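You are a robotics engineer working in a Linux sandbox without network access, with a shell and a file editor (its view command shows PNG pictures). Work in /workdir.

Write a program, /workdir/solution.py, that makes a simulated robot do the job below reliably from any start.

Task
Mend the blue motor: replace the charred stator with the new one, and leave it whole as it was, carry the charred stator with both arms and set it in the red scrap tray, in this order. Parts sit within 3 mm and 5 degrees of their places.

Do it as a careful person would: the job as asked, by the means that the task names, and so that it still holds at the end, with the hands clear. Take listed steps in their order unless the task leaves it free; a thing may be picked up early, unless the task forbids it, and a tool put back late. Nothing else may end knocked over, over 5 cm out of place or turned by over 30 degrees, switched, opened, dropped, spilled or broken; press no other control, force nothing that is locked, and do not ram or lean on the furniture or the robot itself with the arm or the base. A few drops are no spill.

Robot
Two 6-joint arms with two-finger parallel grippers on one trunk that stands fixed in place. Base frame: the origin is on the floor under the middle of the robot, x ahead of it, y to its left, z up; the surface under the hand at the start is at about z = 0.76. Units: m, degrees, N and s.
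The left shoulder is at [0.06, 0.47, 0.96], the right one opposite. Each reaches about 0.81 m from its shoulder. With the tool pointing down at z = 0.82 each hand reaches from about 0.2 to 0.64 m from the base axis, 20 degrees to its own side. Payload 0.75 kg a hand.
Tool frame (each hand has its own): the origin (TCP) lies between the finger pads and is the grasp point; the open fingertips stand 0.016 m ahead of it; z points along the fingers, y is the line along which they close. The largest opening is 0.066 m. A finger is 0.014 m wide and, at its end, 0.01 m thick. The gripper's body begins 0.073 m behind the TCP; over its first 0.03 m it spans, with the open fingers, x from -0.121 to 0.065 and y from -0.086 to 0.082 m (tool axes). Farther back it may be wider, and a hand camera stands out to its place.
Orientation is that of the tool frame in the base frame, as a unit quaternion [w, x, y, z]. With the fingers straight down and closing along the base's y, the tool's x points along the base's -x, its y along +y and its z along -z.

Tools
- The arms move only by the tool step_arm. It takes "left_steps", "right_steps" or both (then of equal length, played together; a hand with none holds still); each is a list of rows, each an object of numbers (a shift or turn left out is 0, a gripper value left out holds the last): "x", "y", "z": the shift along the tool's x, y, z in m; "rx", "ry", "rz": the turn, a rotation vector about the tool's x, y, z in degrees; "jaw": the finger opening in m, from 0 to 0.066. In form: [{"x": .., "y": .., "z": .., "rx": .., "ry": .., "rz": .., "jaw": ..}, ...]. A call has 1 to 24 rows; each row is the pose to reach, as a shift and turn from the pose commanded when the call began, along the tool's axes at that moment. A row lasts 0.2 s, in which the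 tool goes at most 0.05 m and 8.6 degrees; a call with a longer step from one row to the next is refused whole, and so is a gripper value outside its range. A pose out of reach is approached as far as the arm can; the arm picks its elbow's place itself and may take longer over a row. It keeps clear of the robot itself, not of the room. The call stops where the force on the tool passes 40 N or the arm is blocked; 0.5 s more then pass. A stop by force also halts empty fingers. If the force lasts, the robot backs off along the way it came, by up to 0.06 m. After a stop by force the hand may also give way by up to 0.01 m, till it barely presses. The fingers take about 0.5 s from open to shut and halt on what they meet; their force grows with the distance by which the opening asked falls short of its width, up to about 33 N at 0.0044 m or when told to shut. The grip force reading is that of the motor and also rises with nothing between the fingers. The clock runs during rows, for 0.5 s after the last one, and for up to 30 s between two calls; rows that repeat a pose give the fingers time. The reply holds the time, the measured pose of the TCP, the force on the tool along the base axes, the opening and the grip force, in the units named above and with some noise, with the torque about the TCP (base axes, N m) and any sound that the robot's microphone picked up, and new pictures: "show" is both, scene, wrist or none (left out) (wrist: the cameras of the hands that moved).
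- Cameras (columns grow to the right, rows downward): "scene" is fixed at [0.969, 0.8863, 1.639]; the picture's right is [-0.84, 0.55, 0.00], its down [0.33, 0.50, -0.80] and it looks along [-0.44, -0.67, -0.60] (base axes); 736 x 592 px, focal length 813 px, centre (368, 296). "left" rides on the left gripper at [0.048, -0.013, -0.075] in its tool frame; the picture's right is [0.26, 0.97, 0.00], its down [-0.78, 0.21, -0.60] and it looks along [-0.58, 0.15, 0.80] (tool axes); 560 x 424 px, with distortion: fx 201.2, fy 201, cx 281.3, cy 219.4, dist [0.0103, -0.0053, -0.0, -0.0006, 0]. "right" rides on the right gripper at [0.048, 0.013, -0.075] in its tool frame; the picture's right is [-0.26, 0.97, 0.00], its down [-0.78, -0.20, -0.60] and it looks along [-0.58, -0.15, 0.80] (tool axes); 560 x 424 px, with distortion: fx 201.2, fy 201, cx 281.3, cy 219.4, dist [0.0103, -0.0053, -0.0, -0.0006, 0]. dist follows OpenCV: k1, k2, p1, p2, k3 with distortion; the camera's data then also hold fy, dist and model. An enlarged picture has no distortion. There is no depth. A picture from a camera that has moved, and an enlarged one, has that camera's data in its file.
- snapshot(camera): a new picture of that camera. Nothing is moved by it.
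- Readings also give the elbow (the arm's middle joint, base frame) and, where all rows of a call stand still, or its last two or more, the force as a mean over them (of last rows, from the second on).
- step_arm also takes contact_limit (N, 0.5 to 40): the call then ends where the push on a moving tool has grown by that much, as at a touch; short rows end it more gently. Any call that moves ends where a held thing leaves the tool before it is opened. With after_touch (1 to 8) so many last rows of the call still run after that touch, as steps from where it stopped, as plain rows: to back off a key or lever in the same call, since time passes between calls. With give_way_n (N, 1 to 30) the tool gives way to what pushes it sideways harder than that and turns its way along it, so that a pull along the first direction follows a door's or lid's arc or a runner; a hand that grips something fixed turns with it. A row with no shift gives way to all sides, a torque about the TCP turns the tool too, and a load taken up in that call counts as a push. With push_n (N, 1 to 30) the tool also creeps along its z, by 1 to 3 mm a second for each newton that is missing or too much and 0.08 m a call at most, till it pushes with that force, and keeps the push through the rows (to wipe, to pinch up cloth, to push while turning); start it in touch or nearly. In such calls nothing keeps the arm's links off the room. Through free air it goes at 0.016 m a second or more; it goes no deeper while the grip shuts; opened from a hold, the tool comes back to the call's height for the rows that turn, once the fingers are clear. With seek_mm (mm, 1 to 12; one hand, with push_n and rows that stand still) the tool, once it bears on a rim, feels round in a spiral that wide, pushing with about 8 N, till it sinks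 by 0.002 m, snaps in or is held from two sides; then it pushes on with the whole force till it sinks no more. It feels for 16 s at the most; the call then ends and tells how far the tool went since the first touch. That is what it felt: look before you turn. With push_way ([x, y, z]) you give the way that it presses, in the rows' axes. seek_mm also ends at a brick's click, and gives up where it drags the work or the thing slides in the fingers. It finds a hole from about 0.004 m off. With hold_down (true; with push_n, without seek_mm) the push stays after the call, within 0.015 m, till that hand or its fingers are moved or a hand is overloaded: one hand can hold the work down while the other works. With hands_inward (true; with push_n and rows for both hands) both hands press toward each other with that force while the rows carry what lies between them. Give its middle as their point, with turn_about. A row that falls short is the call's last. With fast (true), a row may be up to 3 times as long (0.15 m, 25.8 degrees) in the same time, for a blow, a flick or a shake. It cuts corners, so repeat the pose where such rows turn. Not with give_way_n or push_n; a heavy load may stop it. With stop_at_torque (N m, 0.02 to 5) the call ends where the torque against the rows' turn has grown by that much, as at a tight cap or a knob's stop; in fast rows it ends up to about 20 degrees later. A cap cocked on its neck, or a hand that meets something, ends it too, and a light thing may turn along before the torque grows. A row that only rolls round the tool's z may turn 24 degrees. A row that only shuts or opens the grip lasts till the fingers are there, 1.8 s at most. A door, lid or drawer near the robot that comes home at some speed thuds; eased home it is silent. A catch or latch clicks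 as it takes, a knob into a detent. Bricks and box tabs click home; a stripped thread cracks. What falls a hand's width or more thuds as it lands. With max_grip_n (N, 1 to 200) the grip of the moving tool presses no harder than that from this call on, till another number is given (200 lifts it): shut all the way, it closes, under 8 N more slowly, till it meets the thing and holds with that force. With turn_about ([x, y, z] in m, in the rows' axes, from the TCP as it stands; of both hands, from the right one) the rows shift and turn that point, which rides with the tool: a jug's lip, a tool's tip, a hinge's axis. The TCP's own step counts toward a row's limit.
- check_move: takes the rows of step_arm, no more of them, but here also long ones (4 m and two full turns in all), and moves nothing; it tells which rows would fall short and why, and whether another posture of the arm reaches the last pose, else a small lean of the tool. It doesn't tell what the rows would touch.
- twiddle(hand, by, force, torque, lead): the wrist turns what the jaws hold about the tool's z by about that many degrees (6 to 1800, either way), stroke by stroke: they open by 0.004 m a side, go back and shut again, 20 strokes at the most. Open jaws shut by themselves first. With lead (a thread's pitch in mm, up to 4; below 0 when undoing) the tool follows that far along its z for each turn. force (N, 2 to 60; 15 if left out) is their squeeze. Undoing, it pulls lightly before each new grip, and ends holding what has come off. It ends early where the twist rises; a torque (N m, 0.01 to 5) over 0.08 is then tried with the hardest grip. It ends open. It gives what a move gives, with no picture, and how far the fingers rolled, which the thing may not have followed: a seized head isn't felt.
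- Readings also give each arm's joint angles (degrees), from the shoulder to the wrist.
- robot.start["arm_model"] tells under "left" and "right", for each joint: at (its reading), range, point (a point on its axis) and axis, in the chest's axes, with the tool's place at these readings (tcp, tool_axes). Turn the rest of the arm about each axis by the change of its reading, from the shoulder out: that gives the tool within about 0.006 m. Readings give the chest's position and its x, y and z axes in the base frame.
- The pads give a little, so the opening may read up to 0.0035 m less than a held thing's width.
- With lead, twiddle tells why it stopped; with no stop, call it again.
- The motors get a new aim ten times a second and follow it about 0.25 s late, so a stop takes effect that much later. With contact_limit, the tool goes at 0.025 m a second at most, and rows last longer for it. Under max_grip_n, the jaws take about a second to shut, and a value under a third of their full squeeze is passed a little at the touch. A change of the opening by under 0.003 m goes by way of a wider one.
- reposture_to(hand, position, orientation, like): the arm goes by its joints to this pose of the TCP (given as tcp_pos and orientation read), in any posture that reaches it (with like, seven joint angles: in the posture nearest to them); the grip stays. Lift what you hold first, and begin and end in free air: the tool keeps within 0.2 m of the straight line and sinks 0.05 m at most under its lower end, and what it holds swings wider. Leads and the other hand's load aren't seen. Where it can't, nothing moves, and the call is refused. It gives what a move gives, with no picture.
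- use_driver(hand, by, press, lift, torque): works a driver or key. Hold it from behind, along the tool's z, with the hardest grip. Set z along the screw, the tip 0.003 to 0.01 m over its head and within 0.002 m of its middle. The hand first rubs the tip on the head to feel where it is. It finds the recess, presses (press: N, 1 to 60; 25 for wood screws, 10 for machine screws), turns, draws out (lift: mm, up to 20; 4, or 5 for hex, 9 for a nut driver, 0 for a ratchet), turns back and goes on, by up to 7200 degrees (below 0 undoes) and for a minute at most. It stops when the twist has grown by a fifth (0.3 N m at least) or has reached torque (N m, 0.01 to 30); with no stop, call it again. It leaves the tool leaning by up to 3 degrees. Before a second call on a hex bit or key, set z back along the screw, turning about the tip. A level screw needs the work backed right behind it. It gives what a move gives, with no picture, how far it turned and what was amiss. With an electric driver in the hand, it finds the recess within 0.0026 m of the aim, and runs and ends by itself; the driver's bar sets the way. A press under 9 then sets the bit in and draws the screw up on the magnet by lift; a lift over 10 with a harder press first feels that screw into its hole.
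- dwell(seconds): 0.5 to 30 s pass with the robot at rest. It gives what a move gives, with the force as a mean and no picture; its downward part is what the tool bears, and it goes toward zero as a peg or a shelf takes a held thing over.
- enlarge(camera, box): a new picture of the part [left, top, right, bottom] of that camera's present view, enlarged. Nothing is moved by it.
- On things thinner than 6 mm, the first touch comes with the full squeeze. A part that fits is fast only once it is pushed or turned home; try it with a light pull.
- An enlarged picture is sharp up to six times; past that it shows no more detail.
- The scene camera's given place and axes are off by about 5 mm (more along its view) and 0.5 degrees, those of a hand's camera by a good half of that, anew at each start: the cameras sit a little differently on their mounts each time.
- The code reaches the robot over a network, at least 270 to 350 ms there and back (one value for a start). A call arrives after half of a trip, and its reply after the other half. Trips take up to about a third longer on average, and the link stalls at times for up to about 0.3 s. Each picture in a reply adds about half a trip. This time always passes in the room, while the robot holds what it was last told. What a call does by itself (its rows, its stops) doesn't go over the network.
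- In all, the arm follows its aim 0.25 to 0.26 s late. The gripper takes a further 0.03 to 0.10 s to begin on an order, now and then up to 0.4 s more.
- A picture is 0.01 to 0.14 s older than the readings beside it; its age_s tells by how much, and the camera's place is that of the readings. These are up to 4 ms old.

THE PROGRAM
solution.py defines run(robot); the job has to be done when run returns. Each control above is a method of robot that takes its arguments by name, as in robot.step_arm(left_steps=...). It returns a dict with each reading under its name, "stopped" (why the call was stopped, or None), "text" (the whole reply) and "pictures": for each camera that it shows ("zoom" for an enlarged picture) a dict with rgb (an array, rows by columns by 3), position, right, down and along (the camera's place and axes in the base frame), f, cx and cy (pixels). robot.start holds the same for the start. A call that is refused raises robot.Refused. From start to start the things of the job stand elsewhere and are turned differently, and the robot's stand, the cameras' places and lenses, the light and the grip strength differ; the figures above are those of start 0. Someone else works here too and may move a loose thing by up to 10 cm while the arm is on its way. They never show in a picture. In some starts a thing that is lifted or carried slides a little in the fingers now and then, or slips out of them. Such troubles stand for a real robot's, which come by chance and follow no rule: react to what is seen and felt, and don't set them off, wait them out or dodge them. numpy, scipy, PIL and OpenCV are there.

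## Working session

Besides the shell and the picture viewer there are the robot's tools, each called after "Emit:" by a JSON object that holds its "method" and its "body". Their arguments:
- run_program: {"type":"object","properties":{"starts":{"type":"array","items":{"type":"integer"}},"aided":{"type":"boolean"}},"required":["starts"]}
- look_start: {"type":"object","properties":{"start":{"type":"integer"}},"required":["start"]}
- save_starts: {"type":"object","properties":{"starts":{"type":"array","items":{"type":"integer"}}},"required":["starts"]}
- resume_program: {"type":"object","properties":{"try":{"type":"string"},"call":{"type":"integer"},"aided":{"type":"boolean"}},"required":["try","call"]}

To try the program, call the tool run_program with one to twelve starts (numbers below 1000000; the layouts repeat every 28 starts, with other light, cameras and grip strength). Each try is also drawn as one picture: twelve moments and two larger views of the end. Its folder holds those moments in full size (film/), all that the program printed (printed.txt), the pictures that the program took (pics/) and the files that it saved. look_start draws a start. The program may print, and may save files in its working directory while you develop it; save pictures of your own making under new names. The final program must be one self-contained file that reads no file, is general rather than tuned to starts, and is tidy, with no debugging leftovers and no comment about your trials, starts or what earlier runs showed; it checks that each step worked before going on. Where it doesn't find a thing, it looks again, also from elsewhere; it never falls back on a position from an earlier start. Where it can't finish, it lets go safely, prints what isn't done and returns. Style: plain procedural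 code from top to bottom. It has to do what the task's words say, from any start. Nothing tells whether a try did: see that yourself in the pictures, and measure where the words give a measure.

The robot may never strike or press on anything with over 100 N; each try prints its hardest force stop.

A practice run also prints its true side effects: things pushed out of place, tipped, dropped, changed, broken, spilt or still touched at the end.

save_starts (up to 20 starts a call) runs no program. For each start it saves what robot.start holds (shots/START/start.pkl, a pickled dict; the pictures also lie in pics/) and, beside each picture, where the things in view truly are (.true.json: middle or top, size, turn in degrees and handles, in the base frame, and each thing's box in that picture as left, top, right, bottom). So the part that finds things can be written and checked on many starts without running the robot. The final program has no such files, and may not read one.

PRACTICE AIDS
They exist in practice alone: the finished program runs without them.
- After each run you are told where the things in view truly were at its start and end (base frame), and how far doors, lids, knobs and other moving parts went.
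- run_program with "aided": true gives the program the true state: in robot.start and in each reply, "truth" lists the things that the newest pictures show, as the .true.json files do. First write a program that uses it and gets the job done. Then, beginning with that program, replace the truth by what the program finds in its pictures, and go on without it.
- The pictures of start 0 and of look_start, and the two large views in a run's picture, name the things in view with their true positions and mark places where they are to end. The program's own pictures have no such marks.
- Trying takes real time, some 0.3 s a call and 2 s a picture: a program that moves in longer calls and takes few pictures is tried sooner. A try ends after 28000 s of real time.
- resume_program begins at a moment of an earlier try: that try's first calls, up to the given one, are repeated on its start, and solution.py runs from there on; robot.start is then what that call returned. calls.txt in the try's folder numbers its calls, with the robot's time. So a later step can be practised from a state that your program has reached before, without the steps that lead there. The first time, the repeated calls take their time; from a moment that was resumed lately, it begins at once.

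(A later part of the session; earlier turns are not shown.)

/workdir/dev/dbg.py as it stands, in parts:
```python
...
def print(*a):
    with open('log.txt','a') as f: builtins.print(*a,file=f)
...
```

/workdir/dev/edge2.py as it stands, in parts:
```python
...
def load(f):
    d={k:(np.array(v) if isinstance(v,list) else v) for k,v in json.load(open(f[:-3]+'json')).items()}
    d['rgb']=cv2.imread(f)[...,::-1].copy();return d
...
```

Emit:
{"method": "run_program", "body": {"starts": [600,601,602,603,604,605,606,607,608,609,610,611], "aided": false}}

```text
start 600: the program ran to its end; ended at 957 s after 553 calls; force stops 0; side effects: none; picture: runs/065_start600/film.png
truly, at the start (base frame, m): blue fan bottom cover middle [0.497, -0.227, 0.778], turned -87.0 degrees; new stator middle [0.506, 0.002, 0.853], turned -98.0 degrees; blue fan top cover middle [0.497, -0.227, 0.818], turned -87.0 degrees; charred stator middle [0.497, -0.227, 0.837], turned -87.0 degrees; scrap top [0.515, 0.277, 0.764], turned -82.0 degrees; stator rest middle [0.506, 0.002, 0.775], turned -98.0 degrees; red scrap tray middle [0.515, 0.277, 0.777], turned -82.0 degrees; wire brush middle [0.685, 0.17, 0.78], turned 87.0 degrees; tare key middle [0.704, -0.142, 0.781], slid to -0.0 (shut 0.0, open 0.002)
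truly, at the end (base frame, m): blue fan bottom cover middle [0.504, -0.227, 0.778], turned -85.0 degrees; new stator middle [0.504, -0.227, 0.837], turned -85.0 degrees; blue fan top cover middle [0.504, -0.227, 0.818], turned -84.0 degrees; charred stator middle [0.505, 0.25, 0.836], turned -46.0 degrees; scrap top [0.513, 0.276, 0.764], turned -82.0 degrees; red scrap tray middle [0.513, 0.276, 0.777], turned -82.0 degrees
truly, parts that move: tare key slides from 0 (shut) to 2 (open) mm: -0 at the start, -0 to -0 on the way, -0 at the end; turn counter turns from 0 (shut) to 360 (open) degrees: 0 at the start, 0 to 0 on the way, 0 at the end; combination pliers handle turns from 0 (shut) to 32 (open) degrees: 0 at the start, 0 to 0 on the way, 0 at the end
Trouble: the cover slipped out of the fingers
The motor is mended and the charred stator is in the tray.

start 601: the program ran to its end; ended at 804 s after 456 calls; force stops 0; side effects: none; picture: runs/065_start601/film.png
truly, at the start (base frame, m): blue fan bottom cover middle [0.502, -0.195, 0.778], turned -98.0 degrees; new stator middle [0.548, 0.027, 0.853], turned -96.0 degrees; blue fan top cover middle [0.502, -0.195, 0.818], turned -98.0 degrees; charred stator middle [0.502, -0.195, 0.837], turned -98.0 degrees; scrap top [0.548, 0.297, 0.764], turned -90.0 degrees; stator rest middle [0.548, 0.027, 0.775], turned -96.0 degrees; red scrap tray middle [0.548, 0.297, 0.777], turned -90.0 degrees
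truly, at the end (base frame, m): blue fan bottom cover middle [0.508, -0.201, 0.778], turned -99.0 degrees; new stator middle [0.508, -0.201, 0.837], turned -99.0 degrees; blue fan top cover middle [0.508, -0.201, 0.818], turned -100.0 degrees; charred stator middle [0.533, 0.268, 0.836], turned -69.0 degrees; scrap top [0.543, 0.289, 0.764], turned -90.0 degrees; red scrap tray middle [0.543, 0.289, 0.777], turned -90.0 degrees
truly, parts that move: tare key slides from 0 (shut) to 2 (open) mm: -0 at the start, -0 to -0 on the way, -0 at the end; turn counter turns from 0 (shut) to 360 (open) degrees: 0 at the start, 0 to 0 on the way, 0 at the end; combination pliers handle turns from 0 (shut) to 32 (open) degrees: 0 at the start, 0 to 0 on the way, 0 at the end
The motor is mended and the charred stator is in the tray.

start 602: the program ran to its end; ended at 915 s after 522 calls; force stops 0; side effects: none; picture: runs/065_start602/film.png
truly, at the start (base frame, m): blue fan bottom cover middle [0.566, -0.216, 0.778], turned -90.0 degrees; new stator middle [0.536, 0.012, 0.853], turned -92.0 degrees; blue fan top cover middle [0.566, -0.216, 0.818], turned -90.0 degrees; charred stator middle [0.566, -0.216, 0.837], turned -90.0 degrees; scrap top [0.564, 0.222, 0.764], turned -90.0 degrees; stator rest middle [0.536, 0.012, 0.775], turned -92.0 degrees; red scrap tray middle [0.564, 0.222, 0.777], turned -90.0 degrees
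truly, at the end (base frame, m): blue fan bottom cover middle [0.568, -0.223, 0.778], turned -93.0 degrees; new stator middle [0.568, -0.223, 0.837], turned -92.0 degrees; blue fan top cover middle [0.568, -0.223, 0.818], turned -92.0 degrees; charred stator middle [0.556, 0.2, 0.836], turned -70.0 degrees; scrap top [0.566, 0.222, 0.764], turned -91.0 degrees; red scrap tray middle [0.566, 0.222, 0.777], turned -91.0 degrees
truly, parts that move: tare key slides from 0 (shut) to 2 (open) mm: -0 at the start, -0 to -0 on the way, -0 at the end; combination pliers handle turns from 0 (shut) to 32 (open) degrees: 0 at the start, 0 to 0 on the way, 0 at the end; turn counter turns from 0 (shut) to 360 (open) degrees: 0 at the start, 0 to 0 on the way, 0 at the end
The motor is mended and the charred stator is in the tray.

start 603: the program ran to its end; ended at 863 s after 505 calls; force stops 0; side effects: none; picture: runs/065_start603/film.png
truly, at the start (base frame, m): blue fan bottom cover middle [0.549, -0.24, 0.778], turned -98.0 degrees; new stator middle [0.568, -0.021, 0.853], turned -106.0 degrees; blue fan top cover middle [0.549, -0.24, 0.818], turned -98.0 degrees; charred stator middle [0.549, -0.24, 0.837], turned -98.0 degrees; scrap top [0.59, 0.228, 0.764], turned -95.0 degrees; stator rest middle [0.568, -0.021, 0.775], turned -106.0 degrees
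truly, at the end (base frame, m): blue fan bottom cover middle [0.552, -0.24, 0.778], turned -98.0 degrees; new stator middle [0.552, -0.24, 0.837], turned -97.0 degrees; blue fan top cover middle [0.552, -0.24, 0.818], turned -98.0 degrees; charred stator middle [0.567, 0.207, 0.836], turned -71.0 degrees; scrap top [0.583, 0.227, 0.764], turned -95.0 degrees; red scrap tray middle [0.583, 0.227, 0.777], turned -95.0 degrees
truly, parts that move: tare key slides from 0 (shut) to 2 (open) mm: -0 at the start, -0 to -0 on the way, -0 at the end; combination pliers handle turns from 0 (shut) to 32 (open) degrees: 0 at the start, 0 to 0 on the way, 0 at the end; turn counter turns from 0 (shut) to 360 (open) degrees: 0 at the start, 0 to 0 on the way, 0 at the end
Trouble: the charred stator has been moved
The motor is mended and the charred stator is in the tray.

start 604: the program ran to its end; ended at 921 s after 543 calls; force stops 0; side effects: none; picture: runs/065_start604/film.png
truly, at the start (base frame, m): blue fan bottom cover middle [0.585, -0.268, 0.778], turned -109.0 degrees; new stator middle [0.571, -0.017, 0.853], turned -76.0 degrees; blue fan top cover middle [0.585, -0.268, 0.818], turned -109.0 degrees; charred stator middle [0.585, -0.268, 0.837], turned -109.0 degrees; scrap top [0.615, 0.275, 0.764], turned -92.0 degrees; black cone middle [0.56, -0.83, 0.778], turned -90.0 degrees; stator rest middle [0.571, -0.017, 0.775], turned -76.0 degrees; cone holder middle [0.59, -0.83, 0.768], turned 0.0 degrees
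truly, at the end (base frame, m): blue fan bottom cover middle [0.585, -0.268, 0.778], turned -113.0 degrees; new stator middle [0.585, -0.267, 0.837], turned -113.0 degrees; blue fan top cover middle [0.585, -0.268, 0.818], turned -112.0 degrees; charred stator middle [0.606, 0.253, 0.836], turned -91.0 degrees; scrap top [0.616, 0.276, 0.764], turned -91.0 degrees; red scrap tray middle [0.616, 0.276, 0.777], turned -91.0 degrees
truly, parts that move: tare key slides from 0 (shut) to 2 (open) mm: -0 at the start, -0 to -0 on the way, -0 at the end; turn counter turns from 0 (shut) to 360 (open) degrees: 0 at the start, 0 to 0 on the way, 0 at the end; combination pliers handle turns from 0 (shut) to 32 (open) degrees: 0 at the start, 0 to 0 on the way, 0 at the end
The motor is mended and the charred stator is in the tray.

start 605: the program ran to its end; ended at 915 s after 515 calls; force stops 0; side effects: none; picture: runs/065_start605/film.png
truly, at the start (base frame, m): blue fan bottom cover middle [0.56, -0.219, 0.778], turned -89.0 degrees; new stator middle [0.558, -0.013, 0.853], turned -81.0 degrees; blue fan top cover middle [0.56, -0.219, 0.818], turned -89.0 degrees; charred stator middle [0.559, -0.219, 0.837], turned -89.0 degrees; scrap top [0.572, 0.24, 0.764], turned -86.0 degrees; stator rest middle [0.558, -0.013, 0.775], turned -81.0 degrees; red scrap tray middle [0.572, 0.24, 0.777], turned -86.0 degrees
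truly, at the end (base frame, m): blue fan bottom cover middle [0.564, -0.218, 0.778], turned -90.0 degrees; new stator middle [0.564, -0.218, 0.837], turned -89.0 degrees; blue fan top cover middle [0.564, -0.218, 0.818], turned -88.0 degrees; charred stator middle [0.563, 0.217, 0.836], turned -65.0 degrees; scrap top [0.574, 0.238, 0.764], turned -85.0 degrees; red scrap tray middle [0.574, 0.238, 0.777], turned -85.0 degrees
truly, parts that move: tare key slides from 0 (shut) to 2 (open) mm: -0 at the start, -0 to -0 on the way, -0 at the end; combination pliers handle turns from 0 (shut) to 32 (open) degrees: 0 at the start, 0 to 0 on the way, 0 at the end; turn counter turns from 0 (shut) to 360 (open) degrees: 0 at the start, 0 to 0 on the way, 0 at the end
The motor is mended and the charred stator is in the tray.

start 606: the program ran to its end; ended at 723 s after 407 calls; force stops 0; side effects: none; picture: runs/065_start606/film.png
truly, at the start (base frame, m): blue fan bottom cover middle [0.472, -0.22, 0.778], turned -77.0 degrees; new stator middle [0.557, -0.004, 0.853], turned -78.0 degrees; blue fan top cover middle [0.472, -0.22, 0.818], turned -77.0 degrees; charred stator middle [0.472, -0.22, 0.837], turned -77.0 degrees; scrap top [0.527, 0.294, 0.764], turned -105.0 degrees; stator rest middle [0.557, -0.004, 0.775], turned -78.0 degrees; red scrap tray middle [0.527, 0.294, 0.777], turned -105.0 degrees
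truly, at the end (base frame, m): blue fan bottom cover middle [0.473, -0.22, 0.778], turned -78.0 degrees; new stator middle [0.473, -0.22, 0.837], turned -78.0 degrees; blue fan top cover middle [0.473, -0.22, 0.818], turned -78.0 degrees; charred stator middle [0.508, 0.269, 0.836], turned -58.0 degrees; scrap top [0.525, 0.289, 0.764], turned -104.0 degrees; red scrap tray middle [0.525, 0.289, 0.777], turned -104.0 degrees
truly, parts that move: tare key slides from 0 (shut) to 2 (open) mm: -0 at the start, -0 to -0 on the way, -0 at the end; turn counter turns from 0 (shut) to 360 (open) degrees: 0 at the start, 0 to 0 on the way, 0 at the end
The motor is mended and the charred stator is in the tray.

start 607: the program ran to its end; ended at 858 s after 492 calls; force stops 0; side effects: none; picture: runs/065_start607/film.png
truly, at the start (base frame, m): blue fan bottom cover middle [0.56, -0.247, 0.778], turned -93.0 degrees; new stator middle [0.521, -0.017, 0.853], turned -75.0 degrees; blue fan top cover middle [0.56, -0.247, 0.818], turned -93.0 degrees; charred stator middle [0.56, -0.247, 0.837], turned -93.0 degrees; scrap top [0.575, 0.21, 0.764], turned -99.0 degrees; stator rest middle [0.521, -0.017, 0.775], turned -75.0 degrees; red scrap tray middle [0.575, 0.21, 0.777], turned -99.0 degrees
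truly, at the end (base frame, m): blue fan bottom cover middle [0.563, -0.248, 0.778], turned -94.0 degrees; new stator middle [0.563, -0.248, 0.837], turned -93.0 degrees; blue fan top cover middle [0.563, -0.248, 0.818], turned -94.0 degrees; charred stator middle [0.561, 0.187, 0.836], turned -75.0 degrees; scrap top [0.575, 0.209, 0.764], turned -100.0 degrees; red scrap tray middle [0.575, 0.209, 0.777], turned -100.0 degrees
truly, parts that move: tare key slides from 0 (shut) to 2 (open) mm: -0 at the start, -0 to -0 on the way, -0 at the end; turn counter turns from 0 (shut) to 360 (open) degrees: 0 at the start, 0 to 0 on the way, 0 at the end
The motor is mended and the charred stator is in the tray.

start 608: the program ran to its end; ended at 925 s after 551 calls; force stops 0; side effects: none; picture: runs/065_start608/film.png
truly, at the start (base frame, m): blue fan bottom cover middle [0.562, -0.219, 0.778], turned -88.0 degrees; new stator middle [0.531, -0.028, 0.853], turned -84.0 degrees; blue fan top cover middle [0.562, -0.219, 0.818], turned -88.0 degrees; charred stator middle [0.562, -0.219, 0.837], turned -88.0 degrees; scrap top [0.57, 0.224, 0.764], turned -91.0 degrees; stator rest middle [0.531, -0.028, 0.775], turned -84.0 degrees; red scrap tray middle [0.57, 0.224, 0.777], turned -91.0 degrees
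truly, at the end (base frame, m): blue fan bottom cover middle [0.561, -0.217, 0.778], turned -90.0 degrees; new stator middle [0.561, -0.217, 0.837], turned -90.0 degrees; blue fan top cover middle [0.561, -0.217, 0.818], turned -91.0 degrees; charred stator middle [0.56, 0.194, 0.836], turned -69.0 degrees; scrap top [0.568, 0.218, 0.764], turned -91.0 degrees; red scrap tray middle [0.568, 0.218, 0.777], turned -91.0 degrees
truly, parts that move: tare key slides from 0 (shut) to 2 (open) mm: -0 at the start, -0 to -0 on the way, -0 at the end; turn counter turns from 0 (shut) to 360 (open) degrees: 0 at the start, 0 to 0 on the way, 0 at the end
Trouble: the cover slipped out of the fingers
The motor is mended and the charred stator is in the tray.

start 609: the program ran to its end; ended at 889 s after 525 calls; force stops 0; side effects: none; picture: runs/065_start609/film.png
truly, at the start (base frame, m): blue fan bottom cover middle [0.561, -0.223, 0.778], turned -89.0 degrees; new stator middle [0.557, -0.002, 0.853], turned -98.0 degrees; blue fan top cover middle [0.561, -0.223, 0.818], turned -89.0 degrees; charred stator middle [0.561, -0.223, 0.837], turned -89.0 degrees; scrap top [0.585, 0.238, 0.764], turned -88.0 degrees; stator rest middle [0.557, -0.002, 0.775], turned -98.0 degrees; red scrap tray middle [0.585, 0.238, 0.777], turned -88.0 degrees
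truly, at the end (base frame, m): blue fan bottom cover middle [0.562, -0.231, 0.778], turned -93.0 degrees; new stator middle [0.562, -0.231, 0.837], turned -93.0 degrees; blue fan top cover middle [0.562, -0.231, 0.818], turned -94.0 degrees; charred stator middle [0.579, 0.214, 0.836], turned -67.0 degrees; scrap top [0.587, 0.237, 0.764], turned -87.0 degrees; red scrap tray middle [0.587, 0.237, 0.777], turned -87.0 degrees
truly, parts that move: tare key slides from 0 (shut) to 2 (open) mm: -0 at the start, -0 to -0 on the way, -0 at the end; turn counter turns from 0 (shut) to 360 (open) degrees: 0 at the start, 0 to 0 on the way, 0 at the end; combination pliers handle turns from 0 (shut) to 32 (open) degrees: 0 at the start, 0 to 0 on the way, 0 at the end
Trouble: the right hand doesn't see the cover
The motor is mended and the charred stator is in the tray.

start 610: the program ran to its end; ended at 779 s after 447 calls; force stops 0; side effects: none; picture: runs/065_start610/film.png
truly, at the start (base frame, m): blue fan bottom cover middle [0.511, -0.199, 0.778], turned -94.0 degrees; new stator middle [0.508, 0.046, 0.853], turned -112.0 degrees; blue fan top cover middle [0.511, -0.199, 0.818], turned -94.0 degrees; charred stator middle [0.511, -0.199, 0.837], turned -94.0 degrees; scrap top [0.541, 0.29, 0.764], turned -86.0 degrees; stator rest middle [0.508, 0.046, 0.775], turned -112.0 degrees
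truly, at the end (base frame, m): blue fan bottom cover middle [0.516, -0.2, 0.778], turned -95.0 degrees; new stator middle [0.516, -0.2, 0.837], turned -97.0 degrees; blue fan top cover middle [0.516, -0.2, 0.818], turned -94.0 degrees; charred stator middle [0.537, 0.27, 0.836], turned -69.0 degrees; scrap top [0.544, 0.293, 0.764], turned -84.0 degrees; red scrap tray middle [0.544, 0.293, 0.777], turned -84.0 degrees; stator rest middle [0.514, 0.045, 0.775], turned -109.0 degrees
truly, parts that move: tare key slides from 0 (shut) to 2 (open) mm: -0 at the start, -0 to -0 on the way, -0 at the end; turn counter turns from 0 (shut) to 360 (open) degrees: 0 at the start, 0 to 0 on the way, 0 at the end; combination pliers handle turns from 0 (shut) to 32 (open) degrees: 0 at the start, 0 to 0 on the way, 0 at the end
The motor is mended and the charred stator is in the tray.

start 611: the program ran to its end; ended at 864 s after 497 calls; force stops 0; side effects: none; picture: runs/065_start611/film.png
truly, at the start (base frame, m): blue fan bottom cover middle [0.537, -0.216, 0.778], turned -91.0 degrees; new stator middle [0.585, 0.0, 0.853], turned -89.0 degrees; blue fan top cover middle [0.537, -0.216, 0.818], turned -91.0 degrees; charred stator middle [0.537, -0.216, 0.837], turned -91.0 degrees; scrap top [0.552, 0.241, 0.764], turned -91.0 degrees; stator rest middle [0.585, 0.0, 0.775], turned -89.0 degrees; red scrap tray middle [0.552, 0.241, 0.777], turned -91.0 degrees
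truly, at the end (base frame, m): blue fan bottom cover middle [0.539, -0.215, 0.778], turned -93.0 degrees; new stator middle [0.538, -0.215, 0.837], turned -92.0 degrees; blue fan top cover middle [0.539, -0.215, 0.818], turned -93.0 degrees; charred stator middle [0.546, 0.221, 0.836], turned -68.0 degrees; scrap top [0.555, 0.245, 0.764], turned -90.0 degrees; red scrap tray middle [0.555, 0.245, 0.777], turned -90.0 degrees
truly, parts that move: tare key slides from 0 (shut) to 2 (open) mm: -0 at the start, -0 to -0 on the way, -0 at the end; turn counter turns from 0 (shut) to 360 (open) degrees: 0 at the start, 0 to 0 on the way, 0 at the end
The motor is mended and the charred stator is in the tray.
```

View /workdir/runs/065_start600/film.png

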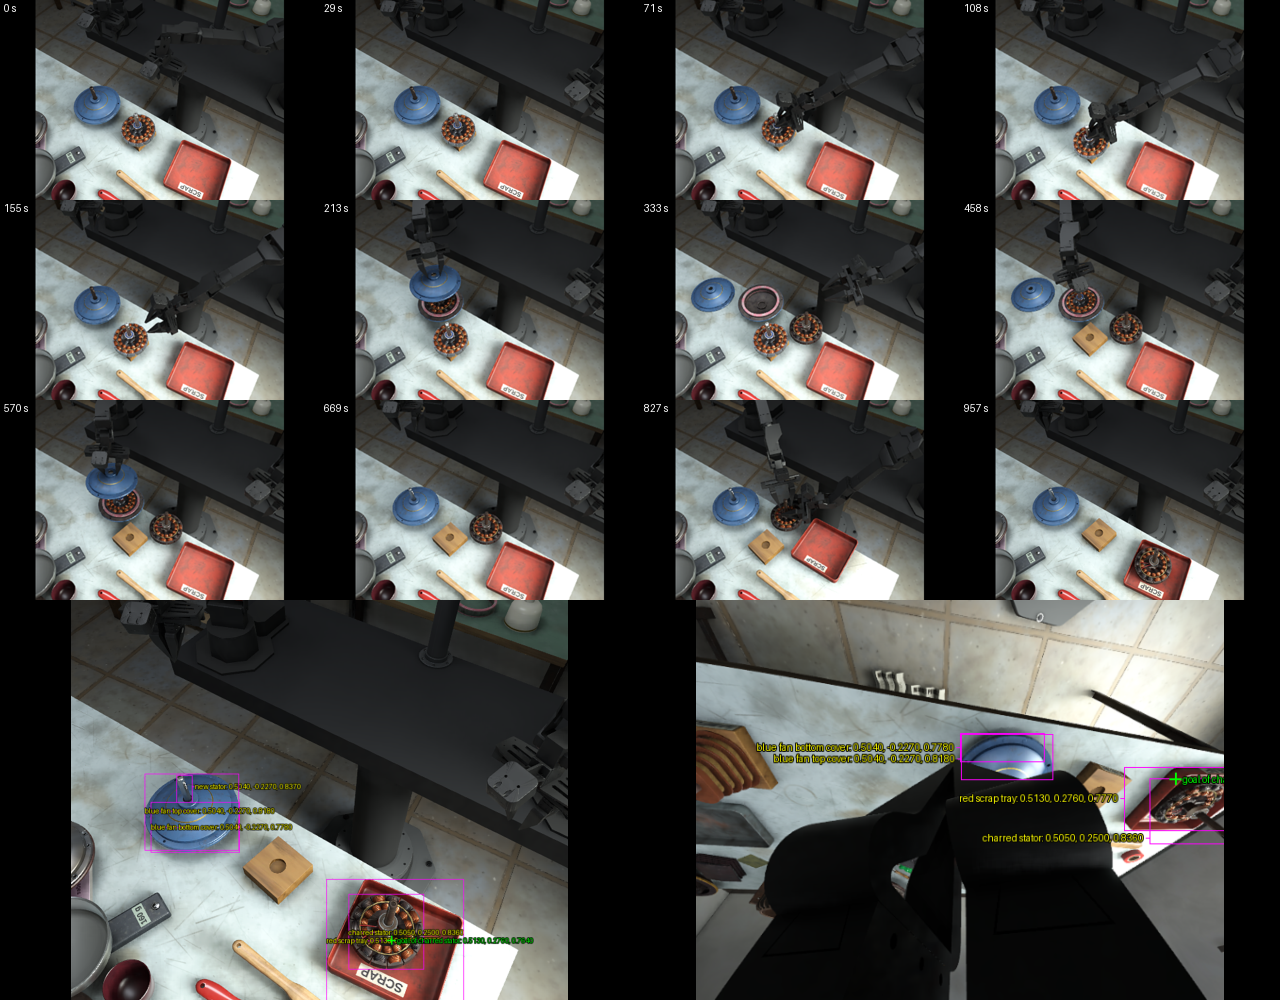

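```bash
cd /workdir; cp solution.py /tmp/solution_065.py; ls runs/065_start600 runs/065_start600/film; head -5 runs/065_start600/calls.txt | cut -c1-300; grep -n -i -E "thud|heard|left the tool" runs/065_start600/calls.txt | cut -c1-250 | head
```

```text
runs/065_start600:
calls.txt
film
film.png
pics
printed.txt
solution.py

runs/065_start600/film:
00_0s.png
01_29s.png
02_71s.png
03_108s.png
04_155s.png
05_213s.png
06_333s.png
07_458s.png
08_570s.png
09_669s.png
10_827s.png
11_957s.png
1 2.1 s reposture_to
2 4.4 s reposture_to
3 4.7 s snapshot
4 5.9 s enlarge
5 8.5 s reposture_to
```

```bash
cd /workdir; f=$(ls shots/4*/pics/*scene*.true.json | head -1); echo $f; python3 - "$f" <<'P'
import json,sys
d=json.load(open(sys.argv[1]))
items=d if isinstance(d,list) else d.get('things',d)
for it in (items if isinstance(items,list) else items.items()):
    s=json.dumps(it)
    if any(k in s for k in ('scrap','charred','goal')): print(s[:500])
P
ls runs/065_start600/pics | tail -8
```

```text
shots/4/pics/000_scene.true.json
{"name": "charred stator", "centre": [0.502, -0.203, 0.837], "size": [0.135, 0.135, 0.145], "yaw": -94.0, "tilt": 0, "foot_top_z": [0.765, 0.91], "handles": [[0.502, -0.203, 0.873]], "box": [187, 261, 207, 308]}
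{"name": "scrap", "top": [0.528, 0.239, 0.764], "size": [0.194, 0.184], "yaw": -78.0}
{"name": "red scrap tray", "centre": [0.528, 0.239, 0.777], "size": [0.2, 0.19, 0.035], "yaw": -78.0, "tilt": 0, "foot_top_z": [0.76, 0.795], "box": [336, 426, 561, 592]}
588_zoom.json
588_zoom.png
591_right.json
591_right.png
593_right.json
593_right.png
608_zoom.json
608_zoom.png
```

View /workdir/runs/065_start600/film/11_957s.png

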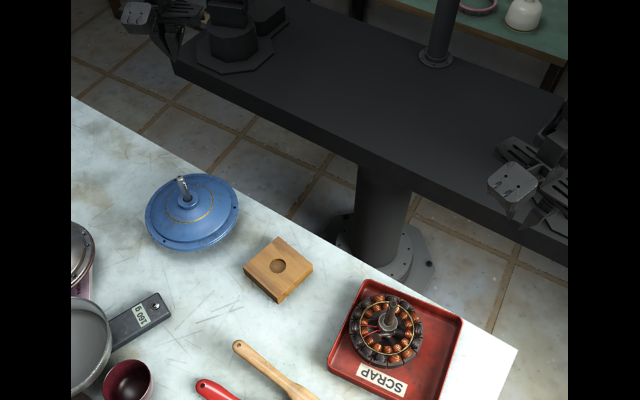

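Emit:
{"method": "run_program", "body": {"starts": [612,613,614,615,616,617,618,619,620,621,622,623], "aided": false}}

```text
start 612: the program ran to its end; ended at 431 s after 306 calls; force stops 0; side effects: none; picture: runs/066_start612/film.png
truly, at the start (base frame, m): blue fan bottom cover middle [0.503, -0.196, 0.778], turned -97.0 degrees; new stator middle [0.511, 0.019, 0.853], turned -111.0 degrees; blue fan top cover middle [0.503, -0.196, 0.818], turned -97.0 degrees; charred stator middle [0.503, -0.196, 0.837], turned -97.0 degrees; scrap top [0.51, 0.254, 0.764], turned -94.0 degrees; stator rest middle [0.511, 0.019, 0.775], turned -111.0 degrees; red scrap tray middle [0.51, 0.254, 0.777], turned -94.0 degrees; wire brush middle [0.685, 0.17, 0.78], turned 87.0 degrees
truly, at the end (base frame, m): blue fan bottom cover middle [0.427, -0.155, 0.778], turned -100.0 degrees; new stator middle [0.557, -0.001, 0.853], turned -113.0 degrees; blue fan top cover middle [0.427, -0.155, 0.818], turned -100.0 degrees; charred stator middle [0.427, -0.155, 0.837], turned -103.0 degrees; scrap top [0.509, 0.276, 0.764], turned -95.0 degrees; red scrap tray middle [0.509, 0.276, 0.777], turned -95.0 degrees
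truly, parts that move: tare key slides from 0 (shut) to 2 (open) mm: -0 at the start, -0 to -0 on the way, -0 at the end; turn counter turns from 0 (shut) to 360 (open) degrees: 0 at the start, 0 to 0 on the way, 0 at the end
Trouble: the cover slipped out of the fingers
Trouble: the right hand doesn't see the cover
Trouble: the cover doesn't come off
Trouble: the cover doesn't come off
Trouble: the cover doesn't come off
Trouble: the cover doesn't come off
Trouble: the cover doesn't come off
Trouble: the cover doesn't come off
Not done: opening the motor, taking the charred stator out, seating the new stator, turning the new stator to its place, closing the motor, putting the motor back, making room in front of the stator rest, making way for the tray, fetching the tray, setting the charred stator in the tray, putting the tray back, putting the stator rest back.

start 613: the program ran to its end; ended at 753 s after 437 calls; force stops 0; side effects: none; picture: runs/066_start613/film.png
truly, at the start (base frame, m): blue fan bottom cover middle [0.501, -0.182, 0.778], turned -81.0 degrees; new stator middle [0.529, 0.039, 0.853], turned -78.0 degrees; blue fan top cover middle [0.501, -0.182, 0.818], turned -81.0 degrees; charred stator middle [0.501, -0.182, 0.837], turned -81.0 degrees; scrap top [0.54, 0.283, 0.764], turned -98.0 degrees; stator rest middle [0.529, 0.039, 0.775], turned -78.0 degrees; tare key middle [0.704, -0.142, 0.781], slid to -0.0 (shut 0.0, open 0.002); red scrap tray middle [0.54, 0.283, 0.777], turned -98.0 degrees
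truly, at the end (base frame, m): blue fan bottom cover middle [0.507, -0.189, 0.778], turned -83.0 degrees; new stator middle [0.507, -0.189, 0.837], turned -82.0 degrees; blue fan top cover middle [0.507, -0.189, 0.818], turned -82.0 degrees; charred stator middle [0.521, 0.255, 0.836], turned -56.0 degrees; scrap top [0.534, 0.275, 0.764], turned -99.0 degrees; red scrap tray middle [0.534, 0.275, 0.777], turned -99.0 degrees
truly, parts that move: tare key slides from 0 (shut) to 2 (open) mm: -0 at the start, -0 to -0 on the way, -0 at the end; turn counter turns from 0 (shut) to 360 (open) degrees: 0 at the start, 0 to 0 on the way, 0 at the end
The motor is mended and the charred stator is in the tray.

start 614: the program ran to its end; ended at 802 s after 455 calls; force stops 0; side effects: none; picture: runs/066_start614/film.png
truly, at the start (base frame, m): blue fan bottom cover middle [0.509, -0.202, 0.778], turned -95.0 degrees; new stator middle [0.528, 0.018, 0.853], turned -56.0 degrees; blue fan top cover middle [0.509, -0.202, 0.818], turned -95.0 degrees; charred stator middle [0.509, -0.202, 0.837], turned -95.0 degrees; scrap top [0.538, 0.263, 0.764], turned -85.0 degrees; stator rest middle [0.528, 0.018, 0.775], turned -56.0 degrees; tare key middle [0.704, -0.142, 0.781], slid to -0.0 (shut 0.0, open 0.002); grey fan top cover middle [0.758, -0.378, 0.833], turned 130.0 degrees; grey fan stator middle [0.758, -0.378, 0.853], turned 130.0 degrees; grey fan bottom cover middle [0.758, -0.378, 0.794], turned 130.0 degrees; red scrap tray middle [0.538, 0.263, 0.777], turned -85.0 degrees; notebook middle [0.79, -0.341, 0.768], turned 50.0 degrees
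truly, at the end (base frame, m): blue fan bottom cover middle [0.512, -0.204, 0.778], turned -97.0 degrees; new stator middle [0.512, -0.204, 0.837], turned -97.0 degrees; blue fan top cover middle [0.512, -0.204, 0.818], turned -97.0 degrees; charred stator middle [0.533, 0.24, 0.836], turned -67.0 degrees; scrap top [0.539, 0.265, 0.764], turned -85.0 degrees; red scrap tray middle [0.539, 0.265, 0.777], turned -85.0 degrees
truly, parts that move: tare key slides from 0 (shut) to 2 (open) mm: -0 at the start, -0 to -0 on the way, -0 at the end; turn counter turns from 0 (shut) to 360 (open) degrees: 0 at the start, 0 to 0 on the way, 0 at the end; combination pliers handle turns from 0 (shut) to 32 (open) degrees: 0 at the start, 0 to 0 on the way, 0 at the end
The motor is mended and the charred stator is in the tray.

start 615: the program ran to its end; ended at 868 s after 500 calls; force stops 0; side effects: none; picture: runs/066_start615/film.png
truly, at the start (base frame, m): blue fan bottom cover middle [0.497, -0.254, 0.778], turned -94.0 degrees; new stator middle [0.463, -0.056, 0.853], turned -88.0 degrees; blue fan top cover middle [0.497, -0.254, 0.818], turned -94.0 degrees; charred stator middle [0.497, -0.254, 0.837], turned -94.0 degrees; scrap top [0.53, 0.188, 0.764], turned -102.0 degrees; stator rest middle [0.463, -0.056, 0.775], turned -88.0 degrees; red scrap tray middle [0.53, 0.188, 0.777], turned -102.0 degrees; wire brush middle [0.685, 0.07, 0.78], turned 87.0 degrees; tare key middle [0.704, -0.242, 0.781], slid to -0.0 (shut 0.0, open 0.002)
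truly, at the end (base frame, m): blue fan bottom cover middle [0.501, -0.256, 0.778], turned -94.0 degrees; new stator middle [0.501, -0.256, 0.837], turned -93.0 degrees; blue fan top cover middle [0.501, -0.256, 0.818], turned -94.0 degrees; charred stator middle [0.513, 0.171, 0.836], turned -81.0 degrees; scrap top [0.531, 0.191, 0.764], turned -103.0 degrees; red scrap tray middle [0.531, 0.191, 0.777], turned -103.0 degrees; stator rest middle [0.469, -0.054, 0.775], turned -105.0 degrees
truly, parts that move: tare key slides from 0 (shut) to 2 (open) mm: -0 at the start, -0 to -0 on the way, -0 at the end
Trouble: the charred stator has been moved
The motor is mended and the charred stator is in the tray.

start 616: the program ran to its end; ended at 450 s after 320 calls; force stops 0; side effects: none; picture: runs/066_start616/film.png
truly, at the start (base frame, m): blue fan bottom cover middle [0.511, -0.281, 0.778], turned -90.0 degrees; new stator middle [0.509, 0.032, 0.853], turned -55.0 degrees; blue fan top cover middle [0.511, -0.281, 0.818], turned -90.0 degrees; charred stator middle [0.511, -0.281, 0.837], turned -90.0 degrees; scrap top [0.544, 0.28, 0.764], turned -85.0 degrees; stator rest middle [0.509, 0.032, 0.775], turned -55.0 degrees; red scrap tray middle [0.544, 0.28, 0.777], turned -85.0 degrees; wire brush middle [0.685, 0.17, 0.78], turned 87.0 degrees; grey fan top cover middle [0.758, -0.378, 0.833], turned 130.0 degrees; grey fan stator middle [0.758, -0.378, 0.853], turned 130.0 degrees
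truly, at the end (base frame, m): blue fan bottom cover middle [0.425, -0.155, 0.778], turned -87.0 degrees; new stator middle [0.547, -0.002, 0.853], turned -56.0 degrees; blue fan top cover middle [0.425, -0.155, 0.818], turned -87.0 degrees; charred stator middle [0.424, -0.154, 0.837], turned -85.0 degrees; scrap top [0.544, 0.28, 0.764], turned -85.0 degrees; red scrap tray middle [0.544, 0.28, 0.777], turned -85.0 degrees
truly, parts that move: tare key slides from 0 (shut) to 2 (open) mm: -0 at the start, -0 to -0 on the way, -0 at the end; turn counter turns from 0 (shut) to 360 (open) degrees: 0 at the start, 0 to 0 on the way, 0 at the end
Trouble: the cover doesn't come off
Trouble: the fingers slid off the cover's hub
Trouble: the cover doesn't come off
Trouble: the cover doesn't come off
Trouble: the cover doesn't come off
Trouble: the cover doesn't come off
Trouble: the cover doesn't come off
Trouble: the cover doesn't come off
Not done: opening the motor, taking the charred stator out, seating the new stator, turning the new stator to its place, closing the motor, putting the motor back, making room in front of the stator rest, making way for the tray, fetching the tray, setting the charred stator in the tray, putting the tray back, putting the stator rest back.

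start 617: the program ran to its end; ended at 829 s after 468 calls; force stops 0; side effects: none; picture: runs/066_start617/film.png
truly, at the start (base frame, m): blue fan bottom cover middle [0.521, -0.183, 0.778], turned -88.0 degrees; new stator middle [0.529, 0.028, 0.853], turned -81.0 degrees; blue fan top cover middle [0.521, -0.183, 0.818], turned -88.0 degrees; charred stator middle [0.521, -0.183, 0.837], turned -88.0 degrees; scrap top [0.508, 0.23, 0.764], turned -91.0 degrees; stator rest middle [0.529, 0.028, 0.775], turned -81.0 degrees; red scrap tray middle [0.508, 0.23, 0.777], turned -91.0 degrees; tare key middle [0.704, -0.142, 0.781], slid to -0.0 (shut 0.0, open 0.002)
truly, at the end (base frame, m): blue fan bottom cover middle [0.525, -0.185, 0.778], turned -92.0 degrees; new stator middle [0.525, -0.185, 0.837], turned -90.0 degrees; blue fan top cover middle [0.525, -0.185, 0.818], turned -90.0 degrees; charred stator middle [0.5, 0.205, 0.836], turned -62.0 degrees; scrap top [0.509, 0.23, 0.764], turned -91.0 degrees; red scrap tray middle [0.509, 0.23, 0.777], turned -91.0 degrees
truly, parts that move: tare key slides from 0 (shut) to 2 (open) mm: -0 at the start, -0 to -0 on the way, -0 at the end; turn counter turns from 0 (shut) to 360 (open) degrees: 0 at the start, 0 to 0 on the way, 0 at the end
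The motor is mended and the charred stator is in the tray.

start 618: the program ran to its end; ended at 804 s after 466 calls; force stops 0; side effects: none; picture: runs/066_start618/film.png
truly, at the start (base frame, m): blue fan bottom cover middle [0.478, -0.226, 0.778], turned -97.0 degrees; new stator middle [0.502, 0.013, 0.853], turned -82.0 degrees; blue fan top cover middle [0.478, -0.226, 0.818], turned -97.0 degrees; charred stator middle [0.478, -0.226, 0.837], turned -97.0 degrees; scrap top [0.528, 0.29, 0.764], turned -88.0 degrees; stator rest middle [0.502, 0.013, 0.775], turned -82.0 degrees; red scrap tray middle [0.528, 0.29, 0.777], turned -88.0 degrees; grey fan top cover middle [0.758, -0.378, 0.833], turned 130.0 degrees; grey fan stator middle [0.758, -0.378, 0.853], turned 130.0 degrees; tare key middle [0.704, -0.142, 0.781], slid to -0.0 (shut 0.0, open 0.002); grey fan bottom cover middle [0.758, -0.378, 0.794], turned 130.0 degrees; wire brush middle [0.685, 0.17, 0.78], turned 87.0 degrees
truly, at the end (base frame, m): blue fan bottom cover middle [0.481, -0.231, 0.778], turned -96.0 degrees; new stator middle [0.481, -0.231, 0.837], turned -95.0 degrees; blue fan top cover middle [0.481, -0.231, 0.818], turned -96.0 degrees; charred stator middle [0.512, 0.267, 0.836], turned -70.0 degrees; scrap top [0.522, 0.29, 0.764], turned -87.0 degrees; red scrap tray middle [0.522, 0.29, 0.777], turned -87.0 degrees
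truly, parts that move: tare key slides from 0 (shut) to 2 (open) mm: -0 at the start, -0 to -0 on the way, -0 at the end; turn counter turns from 0 (shut) to 360 (open) degrees: 0 at the start, 0 to 0 on the way, 0 at the end; combination pliers handle turns from 0 (shut) to 32 (open) degrees: 0 at the start, 0 to 0 on the way, 0 at the end
Trouble: the cover slipped out of the fingers
The motor is mended and the charred stator is in the tray.

start 619: the program ran to its end; ended at 786 s after 460 calls; force stops 0; side effects: none; picture: runs/066_start619/film.png
truly, at the start (base frame, m): blue fan bottom cover middle [0.486, -0.246, 0.778], turned -73.0 degrees; new stator middle [0.515, -0.018, 0.853], turned -97.0 degrees; blue fan top cover middle [0.486, -0.246, 0.818], turned -73.0 degrees; charred stator middle [0.486, -0.246, 0.837], turned -73.0 degrees; scrap top [0.519, 0.297, 0.764], turned -97.0 degrees; stator rest middle [0.515, -0.018, 0.775], turned -97.0 degrees; red scrap tray middle [0.519, 0.297, 0.777], turned -97.0 degrees; grey fan top cover middle [0.758, -0.378, 0.833], turned 130.0 degrees; wire brush middle [0.685, 0.17, 0.78], turned 87.0 degrees; tare key middle [0.704, -0.142, 0.781], slid to -0.0 (shut 0.0, open 0.002); grey fan stator middle [0.758, -0.378, 0.853], turned 130.0 degrees; grey fan bottom cover middle [0.758, -0.378, 0.794], turned 130.0 degrees
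truly, at the end (base frame, m): blue fan bottom cover middle [0.489, -0.248, 0.778], turned -74.0 degrees; new stator middle [0.489, -0.248, 0.837], turned -75.0 degrees; blue fan top cover middle [0.489, -0.248, 0.818], turned -75.0 degrees; charred stator middle [0.506, 0.268, 0.836], turned -54.0 degrees; scrap top [0.518, 0.292, 0.764], turned -96.0 degrees; red scrap tray middle [0.518, 0.292, 0.777], turned -96.0 degrees
truly, parts that move: tare key slides from 0 (shut) to 2 (open) mm: -0 at the start, -0 to -0 on the way, -0 at the end; turn counter turns from 0 (shut) to 360 (open) degrees: 0 at the start, 0 to 0 on the way, 0 at the end
The motor is mended and the charred stator is in the tray.

start 620: the program ran to its end; ended at 869 s after 488 calls; force stops 0; side effects: none; picture: runs/066_start620/film.png
truly, at the start (base frame, m): blue fan bottom cover middle [0.502, -0.203, 0.778], turned -94.0 degrees; new stator middle [0.524, 0.006, 0.853], turned -78.0 degrees; blue fan top cover middle [0.502, -0.203, 0.818], turned -94.0 degrees; charred stator middle [0.502, -0.203, 0.837], turned -94.0 degrees; scrap top [0.528, 0.239, 0.764], turned -78.0 degrees; stator rest middle [0.524, 0.006, 0.775], turned -78.0 degrees; grey fan top cover middle [0.758, -0.378, 0.833], turned 130.0 degrees; grey fan stator middle [0.758, -0.378, 0.853], turned 130.0 degrees; grey fan bottom cover middle [0.758, -0.378, 0.794], turned 130.0 degrees; tare key middle [0.704, -0.142, 0.781], slid to -0.0 (shut 0.0, open 0.002); red scrap tray middle [0.528, 0.239, 0.777], turned -78.0 degrees; notebook middle [0.79, -0.341, 0.768], turned 50.0 degrees
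truly, at the end (base frame, m): blue fan bottom cover middle [0.507, -0.211, 0.778], turned -100.0 degrees; new stator middle [0.506, -0.211, 0.837], turned -102.0 degrees; blue fan top cover middle [0.507, -0.211, 0.818], turned -97.0 degrees; charred stator middle [0.523, 0.206, 0.836], turned -64.0 degrees; scrap top [0.527, 0.231, 0.764], turned -78.0 degrees; red scrap tray middle [0.527, 0.231, 0.777], turned -78.0 degrees
truly, parts that move: tare key slides from 0 (shut) to 2 (open) mm: -0 at the start, -0 to -0 on the way, -0 at the end; turn counter turns from 0 (shut) to 360 (open) degrees: 0 at the start, 0 to 0 on the way, 0 at the end
Trouble: the cover slipped out of the fingers
The motor is mended and the charred stator is in the tray.

start 621: the program ran to its end; ended at 870 s after 493 calls; force stops 0; side effects: none; picture: runs/066_start621/film.png
truly, at the start (base frame, m): blue fan bottom cover middle [0.517, -0.2, 0.778], turned -95.0 degrees; new stator middle [0.549, 0.011, 0.853], turned -93.0 degrees; blue fan top cover middle [0.517, -0.2, 0.818], turned -95.0 degrees; charred stator middle [0.517, -0.2, 0.837], turned -95.0 degrees; scrap top [0.58, 0.221, 0.764], turned -95.0 degrees; stator rest middle [0.549, 0.011, 0.775], turned -93.0 degrees; red scrap tray middle [0.58, 0.221, 0.777], turned -95.0 degrees
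truly, at the end (base frame, m): blue fan bottom cover middle [0.521, -0.209, 0.778], turned -100.0 degrees; new stator middle [0.521, -0.209, 0.837], turned -100.0 degrees; blue fan top cover middle [0.521, -0.209, 0.818], turned -97.0 degrees; charred stator middle [0.567, 0.193, 0.836], turned -71.0 degrees; scrap top [0.58, 0.215, 0.764], turned -95.0 degrees; red scrap tray middle [0.58, 0.215, 0.777], turned -95.0 degrees
truly, parts that move: tare key slides from 0 (shut) to 2 (open) mm: -0 at the start, -0 to -0 on the way, -0 at the end; turn counter turns from 0 (shut) to 360 (open) degrees: 0 at the start, 0 to 0 on the way, 0 at the end
Trouble: the charred stator has been moved
The motor is mended and the charred stator is in the tray.

start 622: the program ran to its end; ended at 801 s after 461 calls; force stops 0; side effects: none; picture: runs/066_start622/film.png
truly, at the start (base frame, m): blue fan bottom cover middle [0.508, -0.211, 0.778], turned -95.0 degrees; new stator middle [0.51, 0.016, 0.853], turned -128.0 degrees; blue fan top cover middle [0.508, -0.211, 0.818], turned -95.0 degrees; charred stator middle [0.508, -0.211, 0.837], turned -95.0 degrees; scrap top [0.547, 0.282, 0.764], turned -91.0 degrees; stator rest middle [0.51, 0.016, 0.775], turned -128.0 degrees; red scrap tray middle [0.547, 0.282, 0.777], turned -91.0 degrees; wire brush middle [0.685, 0.17, 0.78], turned 87.0 degrees; tare key middle [0.704, -0.142, 0.781], slid to -0.0 (shut 0.0, open 0.002)
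truly, at the end (base frame, m): blue fan bottom cover middle [0.509, -0.209, 0.778], turned -97.0 degrees; new stator middle [0.509, -0.209, 0.837], turned -98.0 degrees; blue fan top cover middle [0.509, -0.209, 0.818], turned -97.0 degrees; charred stator middle [0.536, 0.251, 0.836], turned -77.0 degrees; scrap top [0.543, 0.274, 0.764], turned -92.0 degrees; red scrap tray middle [0.543, 0.274, 0.777], turned -92.0 degrees
truly, parts that move: tare key slides from 0 (shut) to 2 (open) mm: -0 at the start, -0 to -0 on the way, -0 at the end; turn counter turns from 0 (shut) to 360 (open) degrees: 0 at the start, 0 to 0 on the way, 0 at the end; combination pliers handle turns from 0 (shut) to 32 (open) degrees: 0 at the start, 0 to 0 on the way, 0 at the end
The motor is mended and the charred stator is in the tray.

start 623: the program ran to its end; ended at 844 s after 477 calls; force stops 0; side effects: none; picture: runs/066_start623/film.png
truly, at the start (base frame, m): blue fan bottom cover middle [0.49, -0.181, 0.778], turned -71.0 degrees; new stator middle [0.526, 0.032, 0.853], turned -88.0 degrees; blue fan top cover middle [0.49, -0.181, 0.818], turned -71.0 degrees; charred stator middle [0.49, -0.181, 0.837], turned -71.0 degrees; scrap top [0.52, 0.256, 0.764], turned -95.0 degrees; stator rest middle [0.526, 0.032, 0.775], turned -88.0 degrees; red scrap tray middle [0.52, 0.256, 0.777], turned -95.0 degrees; wire brush middle [0.685, 0.17, 0.78], turned 87.0 degrees
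truly, at the end (base frame, m): blue fan bottom cover middle [0.499, -0.198, 0.778], turned -73.0 degrees; new stator middle [0.499, -0.198, 0.837], turned -73.0 degrees; blue fan top cover middle [0.499, -0.198, 0.818], turned -74.0 degrees; charred stator middle [0.508, 0.23, 0.836], turned -52.0 degrees; scrap top [0.518, 0.253, 0.764], turned -95.0 degrees; red scrap tray middle [0.518, 0.253, 0.777], turned -95.0 degrees
truly, parts that move: tare key slides from 0 (shut) to 2 (open) mm: -0 at the start, -0 to -0 on the way, -0 at the end; turn counter turns from 0 (shut) to 360 (open) degrees: 0 at the start, 0 to 0 on the way, 0 at the end
The motor is mended and the charred stator is in the tray.
```

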